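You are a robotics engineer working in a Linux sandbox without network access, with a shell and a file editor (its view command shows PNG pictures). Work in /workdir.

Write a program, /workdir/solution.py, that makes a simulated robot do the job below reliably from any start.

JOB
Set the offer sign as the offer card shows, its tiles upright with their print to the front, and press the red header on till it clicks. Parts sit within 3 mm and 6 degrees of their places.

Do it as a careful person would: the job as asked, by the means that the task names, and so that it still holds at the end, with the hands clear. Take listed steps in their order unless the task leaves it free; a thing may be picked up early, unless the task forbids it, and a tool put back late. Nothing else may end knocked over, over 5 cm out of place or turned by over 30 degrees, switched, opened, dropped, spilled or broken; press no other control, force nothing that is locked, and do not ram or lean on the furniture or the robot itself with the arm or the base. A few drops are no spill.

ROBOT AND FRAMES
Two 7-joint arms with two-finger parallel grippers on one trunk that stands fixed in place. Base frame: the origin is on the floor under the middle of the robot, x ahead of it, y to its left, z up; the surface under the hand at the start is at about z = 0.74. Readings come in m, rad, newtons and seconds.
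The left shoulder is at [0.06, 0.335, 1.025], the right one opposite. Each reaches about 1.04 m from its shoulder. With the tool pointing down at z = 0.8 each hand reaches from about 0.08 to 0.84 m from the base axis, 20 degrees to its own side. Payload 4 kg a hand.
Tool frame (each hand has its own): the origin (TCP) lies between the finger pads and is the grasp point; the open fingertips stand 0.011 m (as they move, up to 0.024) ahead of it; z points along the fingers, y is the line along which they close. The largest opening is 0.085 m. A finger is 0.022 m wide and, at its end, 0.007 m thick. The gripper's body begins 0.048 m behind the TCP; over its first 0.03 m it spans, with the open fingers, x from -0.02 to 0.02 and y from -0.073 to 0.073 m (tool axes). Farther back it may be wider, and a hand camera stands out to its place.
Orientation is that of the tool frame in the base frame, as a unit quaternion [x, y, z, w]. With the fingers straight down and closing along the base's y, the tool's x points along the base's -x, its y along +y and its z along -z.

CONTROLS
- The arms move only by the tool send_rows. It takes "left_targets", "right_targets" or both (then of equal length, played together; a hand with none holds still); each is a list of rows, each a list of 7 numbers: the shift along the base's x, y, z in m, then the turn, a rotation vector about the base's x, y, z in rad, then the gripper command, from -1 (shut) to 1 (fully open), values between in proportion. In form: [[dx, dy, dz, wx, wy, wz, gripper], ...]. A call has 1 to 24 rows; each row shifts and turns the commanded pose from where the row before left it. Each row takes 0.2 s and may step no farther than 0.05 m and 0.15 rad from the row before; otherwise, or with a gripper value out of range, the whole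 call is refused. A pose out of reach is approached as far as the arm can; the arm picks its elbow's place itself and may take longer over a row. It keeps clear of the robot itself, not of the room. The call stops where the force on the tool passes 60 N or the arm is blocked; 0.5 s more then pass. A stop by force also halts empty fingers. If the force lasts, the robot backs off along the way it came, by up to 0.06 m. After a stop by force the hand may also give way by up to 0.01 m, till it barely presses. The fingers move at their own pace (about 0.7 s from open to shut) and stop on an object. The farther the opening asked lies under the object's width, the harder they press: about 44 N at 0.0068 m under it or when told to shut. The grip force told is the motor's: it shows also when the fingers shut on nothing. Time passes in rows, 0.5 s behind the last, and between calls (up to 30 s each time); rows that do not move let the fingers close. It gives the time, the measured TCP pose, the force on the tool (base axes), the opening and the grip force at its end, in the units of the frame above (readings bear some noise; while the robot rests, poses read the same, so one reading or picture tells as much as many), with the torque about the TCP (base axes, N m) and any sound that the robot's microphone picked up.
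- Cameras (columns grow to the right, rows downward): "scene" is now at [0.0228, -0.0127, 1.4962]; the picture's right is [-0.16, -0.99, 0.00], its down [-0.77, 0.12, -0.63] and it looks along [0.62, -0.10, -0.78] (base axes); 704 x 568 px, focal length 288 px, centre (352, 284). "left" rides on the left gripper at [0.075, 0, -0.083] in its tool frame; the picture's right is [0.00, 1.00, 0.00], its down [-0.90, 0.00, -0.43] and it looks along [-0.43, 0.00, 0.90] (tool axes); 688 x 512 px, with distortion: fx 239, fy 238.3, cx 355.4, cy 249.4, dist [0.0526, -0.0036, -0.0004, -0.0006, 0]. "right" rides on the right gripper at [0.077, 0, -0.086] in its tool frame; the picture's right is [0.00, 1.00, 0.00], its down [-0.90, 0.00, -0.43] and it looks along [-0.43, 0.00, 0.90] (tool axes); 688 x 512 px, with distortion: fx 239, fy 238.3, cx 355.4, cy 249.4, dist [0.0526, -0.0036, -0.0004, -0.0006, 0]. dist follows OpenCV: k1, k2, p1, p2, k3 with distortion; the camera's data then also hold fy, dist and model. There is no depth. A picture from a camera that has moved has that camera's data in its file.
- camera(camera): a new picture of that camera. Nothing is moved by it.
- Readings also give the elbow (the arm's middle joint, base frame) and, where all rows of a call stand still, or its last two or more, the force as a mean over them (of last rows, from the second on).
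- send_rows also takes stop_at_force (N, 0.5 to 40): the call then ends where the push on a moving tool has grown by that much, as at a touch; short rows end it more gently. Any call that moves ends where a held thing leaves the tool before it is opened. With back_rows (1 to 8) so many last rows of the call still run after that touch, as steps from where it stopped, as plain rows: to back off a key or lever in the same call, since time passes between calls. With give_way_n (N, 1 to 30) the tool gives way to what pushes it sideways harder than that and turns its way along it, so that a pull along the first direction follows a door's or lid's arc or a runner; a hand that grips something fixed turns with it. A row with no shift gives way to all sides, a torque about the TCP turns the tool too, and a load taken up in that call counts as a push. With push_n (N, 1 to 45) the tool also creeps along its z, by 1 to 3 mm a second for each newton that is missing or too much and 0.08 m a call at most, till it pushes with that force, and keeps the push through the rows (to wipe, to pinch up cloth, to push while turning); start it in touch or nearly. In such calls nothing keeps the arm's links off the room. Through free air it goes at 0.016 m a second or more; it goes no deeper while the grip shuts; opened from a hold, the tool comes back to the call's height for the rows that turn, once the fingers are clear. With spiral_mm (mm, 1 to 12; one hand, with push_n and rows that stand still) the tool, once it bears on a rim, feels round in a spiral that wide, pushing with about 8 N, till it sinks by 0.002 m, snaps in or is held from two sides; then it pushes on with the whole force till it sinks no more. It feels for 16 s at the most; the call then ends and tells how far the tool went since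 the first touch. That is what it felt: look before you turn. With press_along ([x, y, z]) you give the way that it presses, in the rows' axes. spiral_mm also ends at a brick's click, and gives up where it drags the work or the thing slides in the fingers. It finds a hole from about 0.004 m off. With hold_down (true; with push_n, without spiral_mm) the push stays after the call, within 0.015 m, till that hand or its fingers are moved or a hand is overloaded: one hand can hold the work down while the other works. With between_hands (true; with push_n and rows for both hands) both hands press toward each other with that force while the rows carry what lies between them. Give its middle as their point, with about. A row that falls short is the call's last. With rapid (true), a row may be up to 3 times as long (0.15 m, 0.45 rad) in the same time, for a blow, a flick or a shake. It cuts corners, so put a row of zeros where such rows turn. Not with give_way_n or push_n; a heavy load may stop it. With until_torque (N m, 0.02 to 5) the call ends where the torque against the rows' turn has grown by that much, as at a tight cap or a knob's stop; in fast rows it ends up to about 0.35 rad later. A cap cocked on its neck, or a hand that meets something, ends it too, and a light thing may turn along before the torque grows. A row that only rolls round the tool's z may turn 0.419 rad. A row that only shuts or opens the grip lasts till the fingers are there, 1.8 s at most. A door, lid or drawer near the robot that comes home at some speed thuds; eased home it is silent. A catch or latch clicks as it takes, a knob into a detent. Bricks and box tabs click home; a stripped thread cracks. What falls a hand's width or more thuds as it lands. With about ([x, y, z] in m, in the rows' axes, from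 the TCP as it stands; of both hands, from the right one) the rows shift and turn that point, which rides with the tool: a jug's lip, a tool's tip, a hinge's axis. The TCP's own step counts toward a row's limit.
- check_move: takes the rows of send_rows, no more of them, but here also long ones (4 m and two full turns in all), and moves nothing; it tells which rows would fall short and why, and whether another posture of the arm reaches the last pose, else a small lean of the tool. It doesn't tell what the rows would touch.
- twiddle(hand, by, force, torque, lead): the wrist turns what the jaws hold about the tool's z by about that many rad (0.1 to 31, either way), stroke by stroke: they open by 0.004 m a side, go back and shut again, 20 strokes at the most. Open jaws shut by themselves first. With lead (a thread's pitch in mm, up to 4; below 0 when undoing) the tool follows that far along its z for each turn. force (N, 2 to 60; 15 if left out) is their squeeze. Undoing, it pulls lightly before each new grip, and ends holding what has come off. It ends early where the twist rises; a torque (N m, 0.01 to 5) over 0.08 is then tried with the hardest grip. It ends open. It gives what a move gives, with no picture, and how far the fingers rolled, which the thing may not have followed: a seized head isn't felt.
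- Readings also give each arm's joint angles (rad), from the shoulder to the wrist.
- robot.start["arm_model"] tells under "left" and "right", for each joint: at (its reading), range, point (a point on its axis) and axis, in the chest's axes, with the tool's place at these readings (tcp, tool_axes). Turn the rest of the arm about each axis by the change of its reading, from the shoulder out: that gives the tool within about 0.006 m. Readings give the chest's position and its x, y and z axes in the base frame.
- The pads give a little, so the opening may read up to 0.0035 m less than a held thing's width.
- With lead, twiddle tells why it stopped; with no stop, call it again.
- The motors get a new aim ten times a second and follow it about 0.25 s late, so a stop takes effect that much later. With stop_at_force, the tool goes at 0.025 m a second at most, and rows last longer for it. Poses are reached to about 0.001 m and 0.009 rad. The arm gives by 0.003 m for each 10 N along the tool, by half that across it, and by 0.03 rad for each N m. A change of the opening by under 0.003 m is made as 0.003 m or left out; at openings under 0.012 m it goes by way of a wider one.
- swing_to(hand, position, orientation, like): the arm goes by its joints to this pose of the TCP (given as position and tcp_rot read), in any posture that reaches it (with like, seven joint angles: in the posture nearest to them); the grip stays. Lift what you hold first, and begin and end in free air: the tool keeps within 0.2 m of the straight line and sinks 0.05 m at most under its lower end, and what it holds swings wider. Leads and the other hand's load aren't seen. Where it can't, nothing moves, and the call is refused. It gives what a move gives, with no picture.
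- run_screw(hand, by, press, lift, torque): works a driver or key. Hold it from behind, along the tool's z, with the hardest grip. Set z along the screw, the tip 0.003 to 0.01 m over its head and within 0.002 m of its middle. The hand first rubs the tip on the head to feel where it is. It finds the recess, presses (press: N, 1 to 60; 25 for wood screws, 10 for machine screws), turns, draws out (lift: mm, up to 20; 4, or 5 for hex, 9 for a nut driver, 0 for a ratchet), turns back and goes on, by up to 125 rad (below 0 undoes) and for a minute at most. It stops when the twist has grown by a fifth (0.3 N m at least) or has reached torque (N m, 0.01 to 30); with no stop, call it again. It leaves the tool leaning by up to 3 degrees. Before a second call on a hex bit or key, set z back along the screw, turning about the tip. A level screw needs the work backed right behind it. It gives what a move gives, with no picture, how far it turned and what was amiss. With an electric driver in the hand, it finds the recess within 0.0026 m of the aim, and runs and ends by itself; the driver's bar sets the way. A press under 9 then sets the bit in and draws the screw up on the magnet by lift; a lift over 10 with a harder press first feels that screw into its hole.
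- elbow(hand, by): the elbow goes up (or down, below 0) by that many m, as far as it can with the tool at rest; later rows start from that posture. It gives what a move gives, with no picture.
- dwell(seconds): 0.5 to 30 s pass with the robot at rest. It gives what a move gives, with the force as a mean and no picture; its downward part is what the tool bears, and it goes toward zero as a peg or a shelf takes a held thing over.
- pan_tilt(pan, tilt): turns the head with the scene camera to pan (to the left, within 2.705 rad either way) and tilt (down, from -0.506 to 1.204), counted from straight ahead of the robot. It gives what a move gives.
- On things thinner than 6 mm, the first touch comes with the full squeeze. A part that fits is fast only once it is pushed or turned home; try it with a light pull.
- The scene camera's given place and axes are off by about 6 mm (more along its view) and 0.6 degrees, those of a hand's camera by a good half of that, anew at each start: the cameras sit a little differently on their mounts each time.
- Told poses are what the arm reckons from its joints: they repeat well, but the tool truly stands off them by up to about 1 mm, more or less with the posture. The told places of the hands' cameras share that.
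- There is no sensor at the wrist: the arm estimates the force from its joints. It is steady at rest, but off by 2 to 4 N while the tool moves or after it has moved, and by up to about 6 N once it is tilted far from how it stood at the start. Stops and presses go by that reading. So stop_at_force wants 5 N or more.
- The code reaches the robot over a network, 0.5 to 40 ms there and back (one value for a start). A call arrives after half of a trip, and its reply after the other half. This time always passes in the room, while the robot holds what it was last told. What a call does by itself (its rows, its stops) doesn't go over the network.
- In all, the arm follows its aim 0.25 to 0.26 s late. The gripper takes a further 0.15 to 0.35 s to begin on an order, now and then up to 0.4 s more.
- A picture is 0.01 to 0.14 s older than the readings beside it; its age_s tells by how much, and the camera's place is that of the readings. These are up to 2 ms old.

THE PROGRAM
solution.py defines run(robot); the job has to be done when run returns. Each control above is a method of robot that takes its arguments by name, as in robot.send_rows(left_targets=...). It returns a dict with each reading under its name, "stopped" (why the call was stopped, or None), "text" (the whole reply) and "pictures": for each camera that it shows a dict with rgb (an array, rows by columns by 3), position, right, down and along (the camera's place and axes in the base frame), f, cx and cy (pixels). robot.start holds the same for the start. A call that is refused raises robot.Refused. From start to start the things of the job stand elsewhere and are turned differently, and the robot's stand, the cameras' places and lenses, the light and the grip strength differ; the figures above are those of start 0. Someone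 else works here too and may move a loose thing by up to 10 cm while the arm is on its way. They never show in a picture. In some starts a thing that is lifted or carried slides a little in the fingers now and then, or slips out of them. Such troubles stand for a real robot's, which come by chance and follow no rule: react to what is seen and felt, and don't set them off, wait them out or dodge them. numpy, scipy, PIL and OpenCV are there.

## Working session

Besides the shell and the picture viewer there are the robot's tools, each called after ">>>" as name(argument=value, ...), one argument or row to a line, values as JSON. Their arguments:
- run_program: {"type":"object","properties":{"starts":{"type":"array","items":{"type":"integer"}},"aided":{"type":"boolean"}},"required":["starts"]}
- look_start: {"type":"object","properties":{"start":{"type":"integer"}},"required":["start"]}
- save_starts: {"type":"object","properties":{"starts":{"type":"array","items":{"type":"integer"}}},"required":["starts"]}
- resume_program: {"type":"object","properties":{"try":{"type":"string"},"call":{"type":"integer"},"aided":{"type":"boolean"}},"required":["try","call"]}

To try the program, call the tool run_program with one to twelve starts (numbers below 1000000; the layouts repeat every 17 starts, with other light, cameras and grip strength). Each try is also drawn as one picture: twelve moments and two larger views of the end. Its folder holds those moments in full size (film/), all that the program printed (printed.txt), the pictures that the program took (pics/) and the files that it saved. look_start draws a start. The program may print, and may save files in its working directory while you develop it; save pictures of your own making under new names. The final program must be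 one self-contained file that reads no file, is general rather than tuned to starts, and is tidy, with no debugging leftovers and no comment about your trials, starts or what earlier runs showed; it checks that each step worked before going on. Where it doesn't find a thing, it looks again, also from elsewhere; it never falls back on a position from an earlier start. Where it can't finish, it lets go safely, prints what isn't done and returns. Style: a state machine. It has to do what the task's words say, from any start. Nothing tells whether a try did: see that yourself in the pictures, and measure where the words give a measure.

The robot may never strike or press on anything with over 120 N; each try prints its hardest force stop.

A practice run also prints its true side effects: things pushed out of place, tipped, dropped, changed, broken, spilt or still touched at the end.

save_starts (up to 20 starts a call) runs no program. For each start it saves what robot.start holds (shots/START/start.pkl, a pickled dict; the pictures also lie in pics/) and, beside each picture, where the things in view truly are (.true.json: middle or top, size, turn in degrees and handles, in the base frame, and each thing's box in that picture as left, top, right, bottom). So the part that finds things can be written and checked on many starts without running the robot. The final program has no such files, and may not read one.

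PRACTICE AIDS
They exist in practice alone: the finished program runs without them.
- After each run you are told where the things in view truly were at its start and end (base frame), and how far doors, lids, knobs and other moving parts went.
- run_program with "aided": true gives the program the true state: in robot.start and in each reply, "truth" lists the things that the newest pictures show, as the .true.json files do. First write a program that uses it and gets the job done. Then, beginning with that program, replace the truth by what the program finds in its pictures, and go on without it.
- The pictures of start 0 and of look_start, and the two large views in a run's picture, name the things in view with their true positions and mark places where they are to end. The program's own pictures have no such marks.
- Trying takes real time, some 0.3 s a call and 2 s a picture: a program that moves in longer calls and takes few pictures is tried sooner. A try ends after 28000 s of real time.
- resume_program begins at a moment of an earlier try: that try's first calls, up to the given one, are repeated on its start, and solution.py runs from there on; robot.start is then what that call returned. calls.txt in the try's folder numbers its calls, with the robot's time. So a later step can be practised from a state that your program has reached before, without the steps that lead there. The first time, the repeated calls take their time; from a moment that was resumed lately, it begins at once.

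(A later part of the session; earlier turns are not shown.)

View /workdir/pics/a.png

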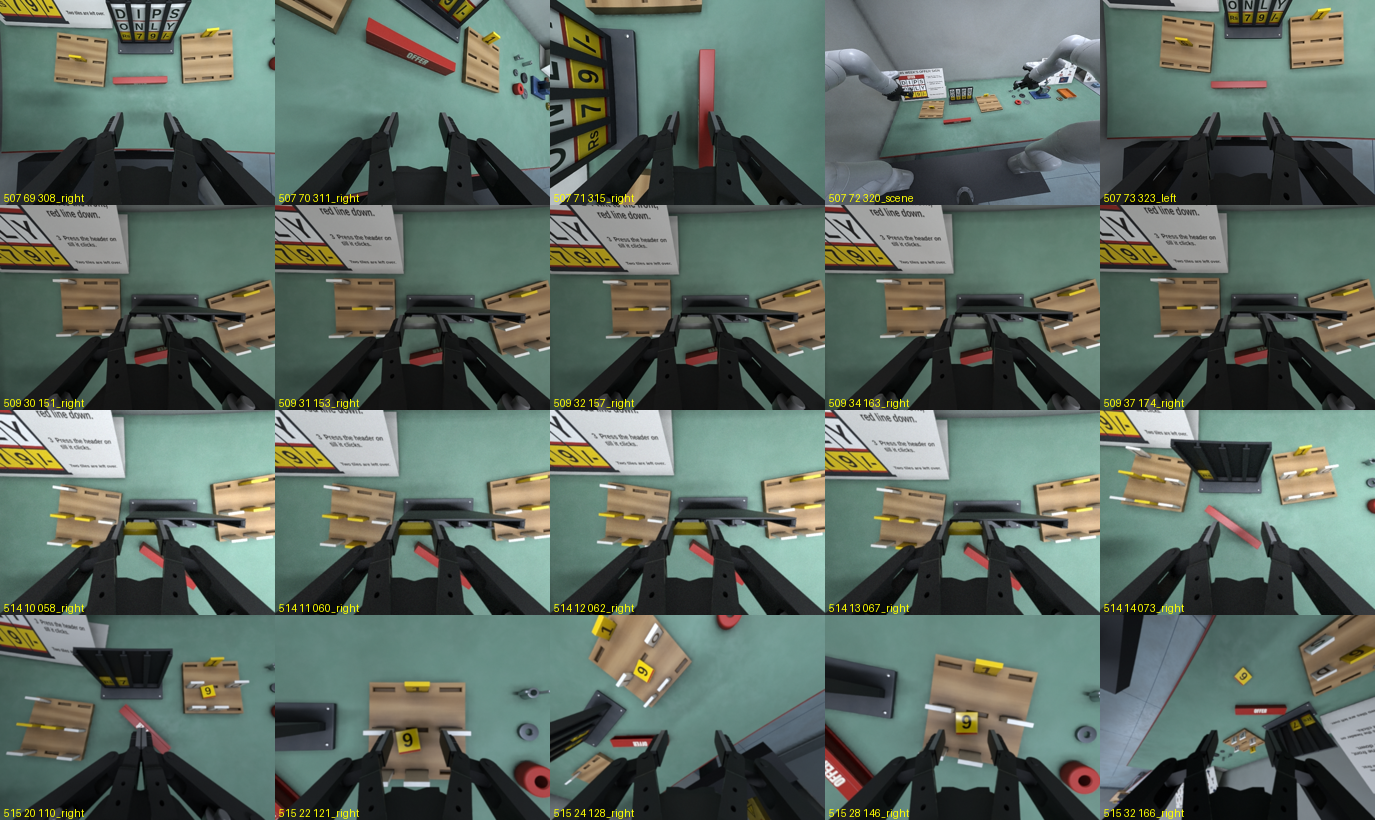

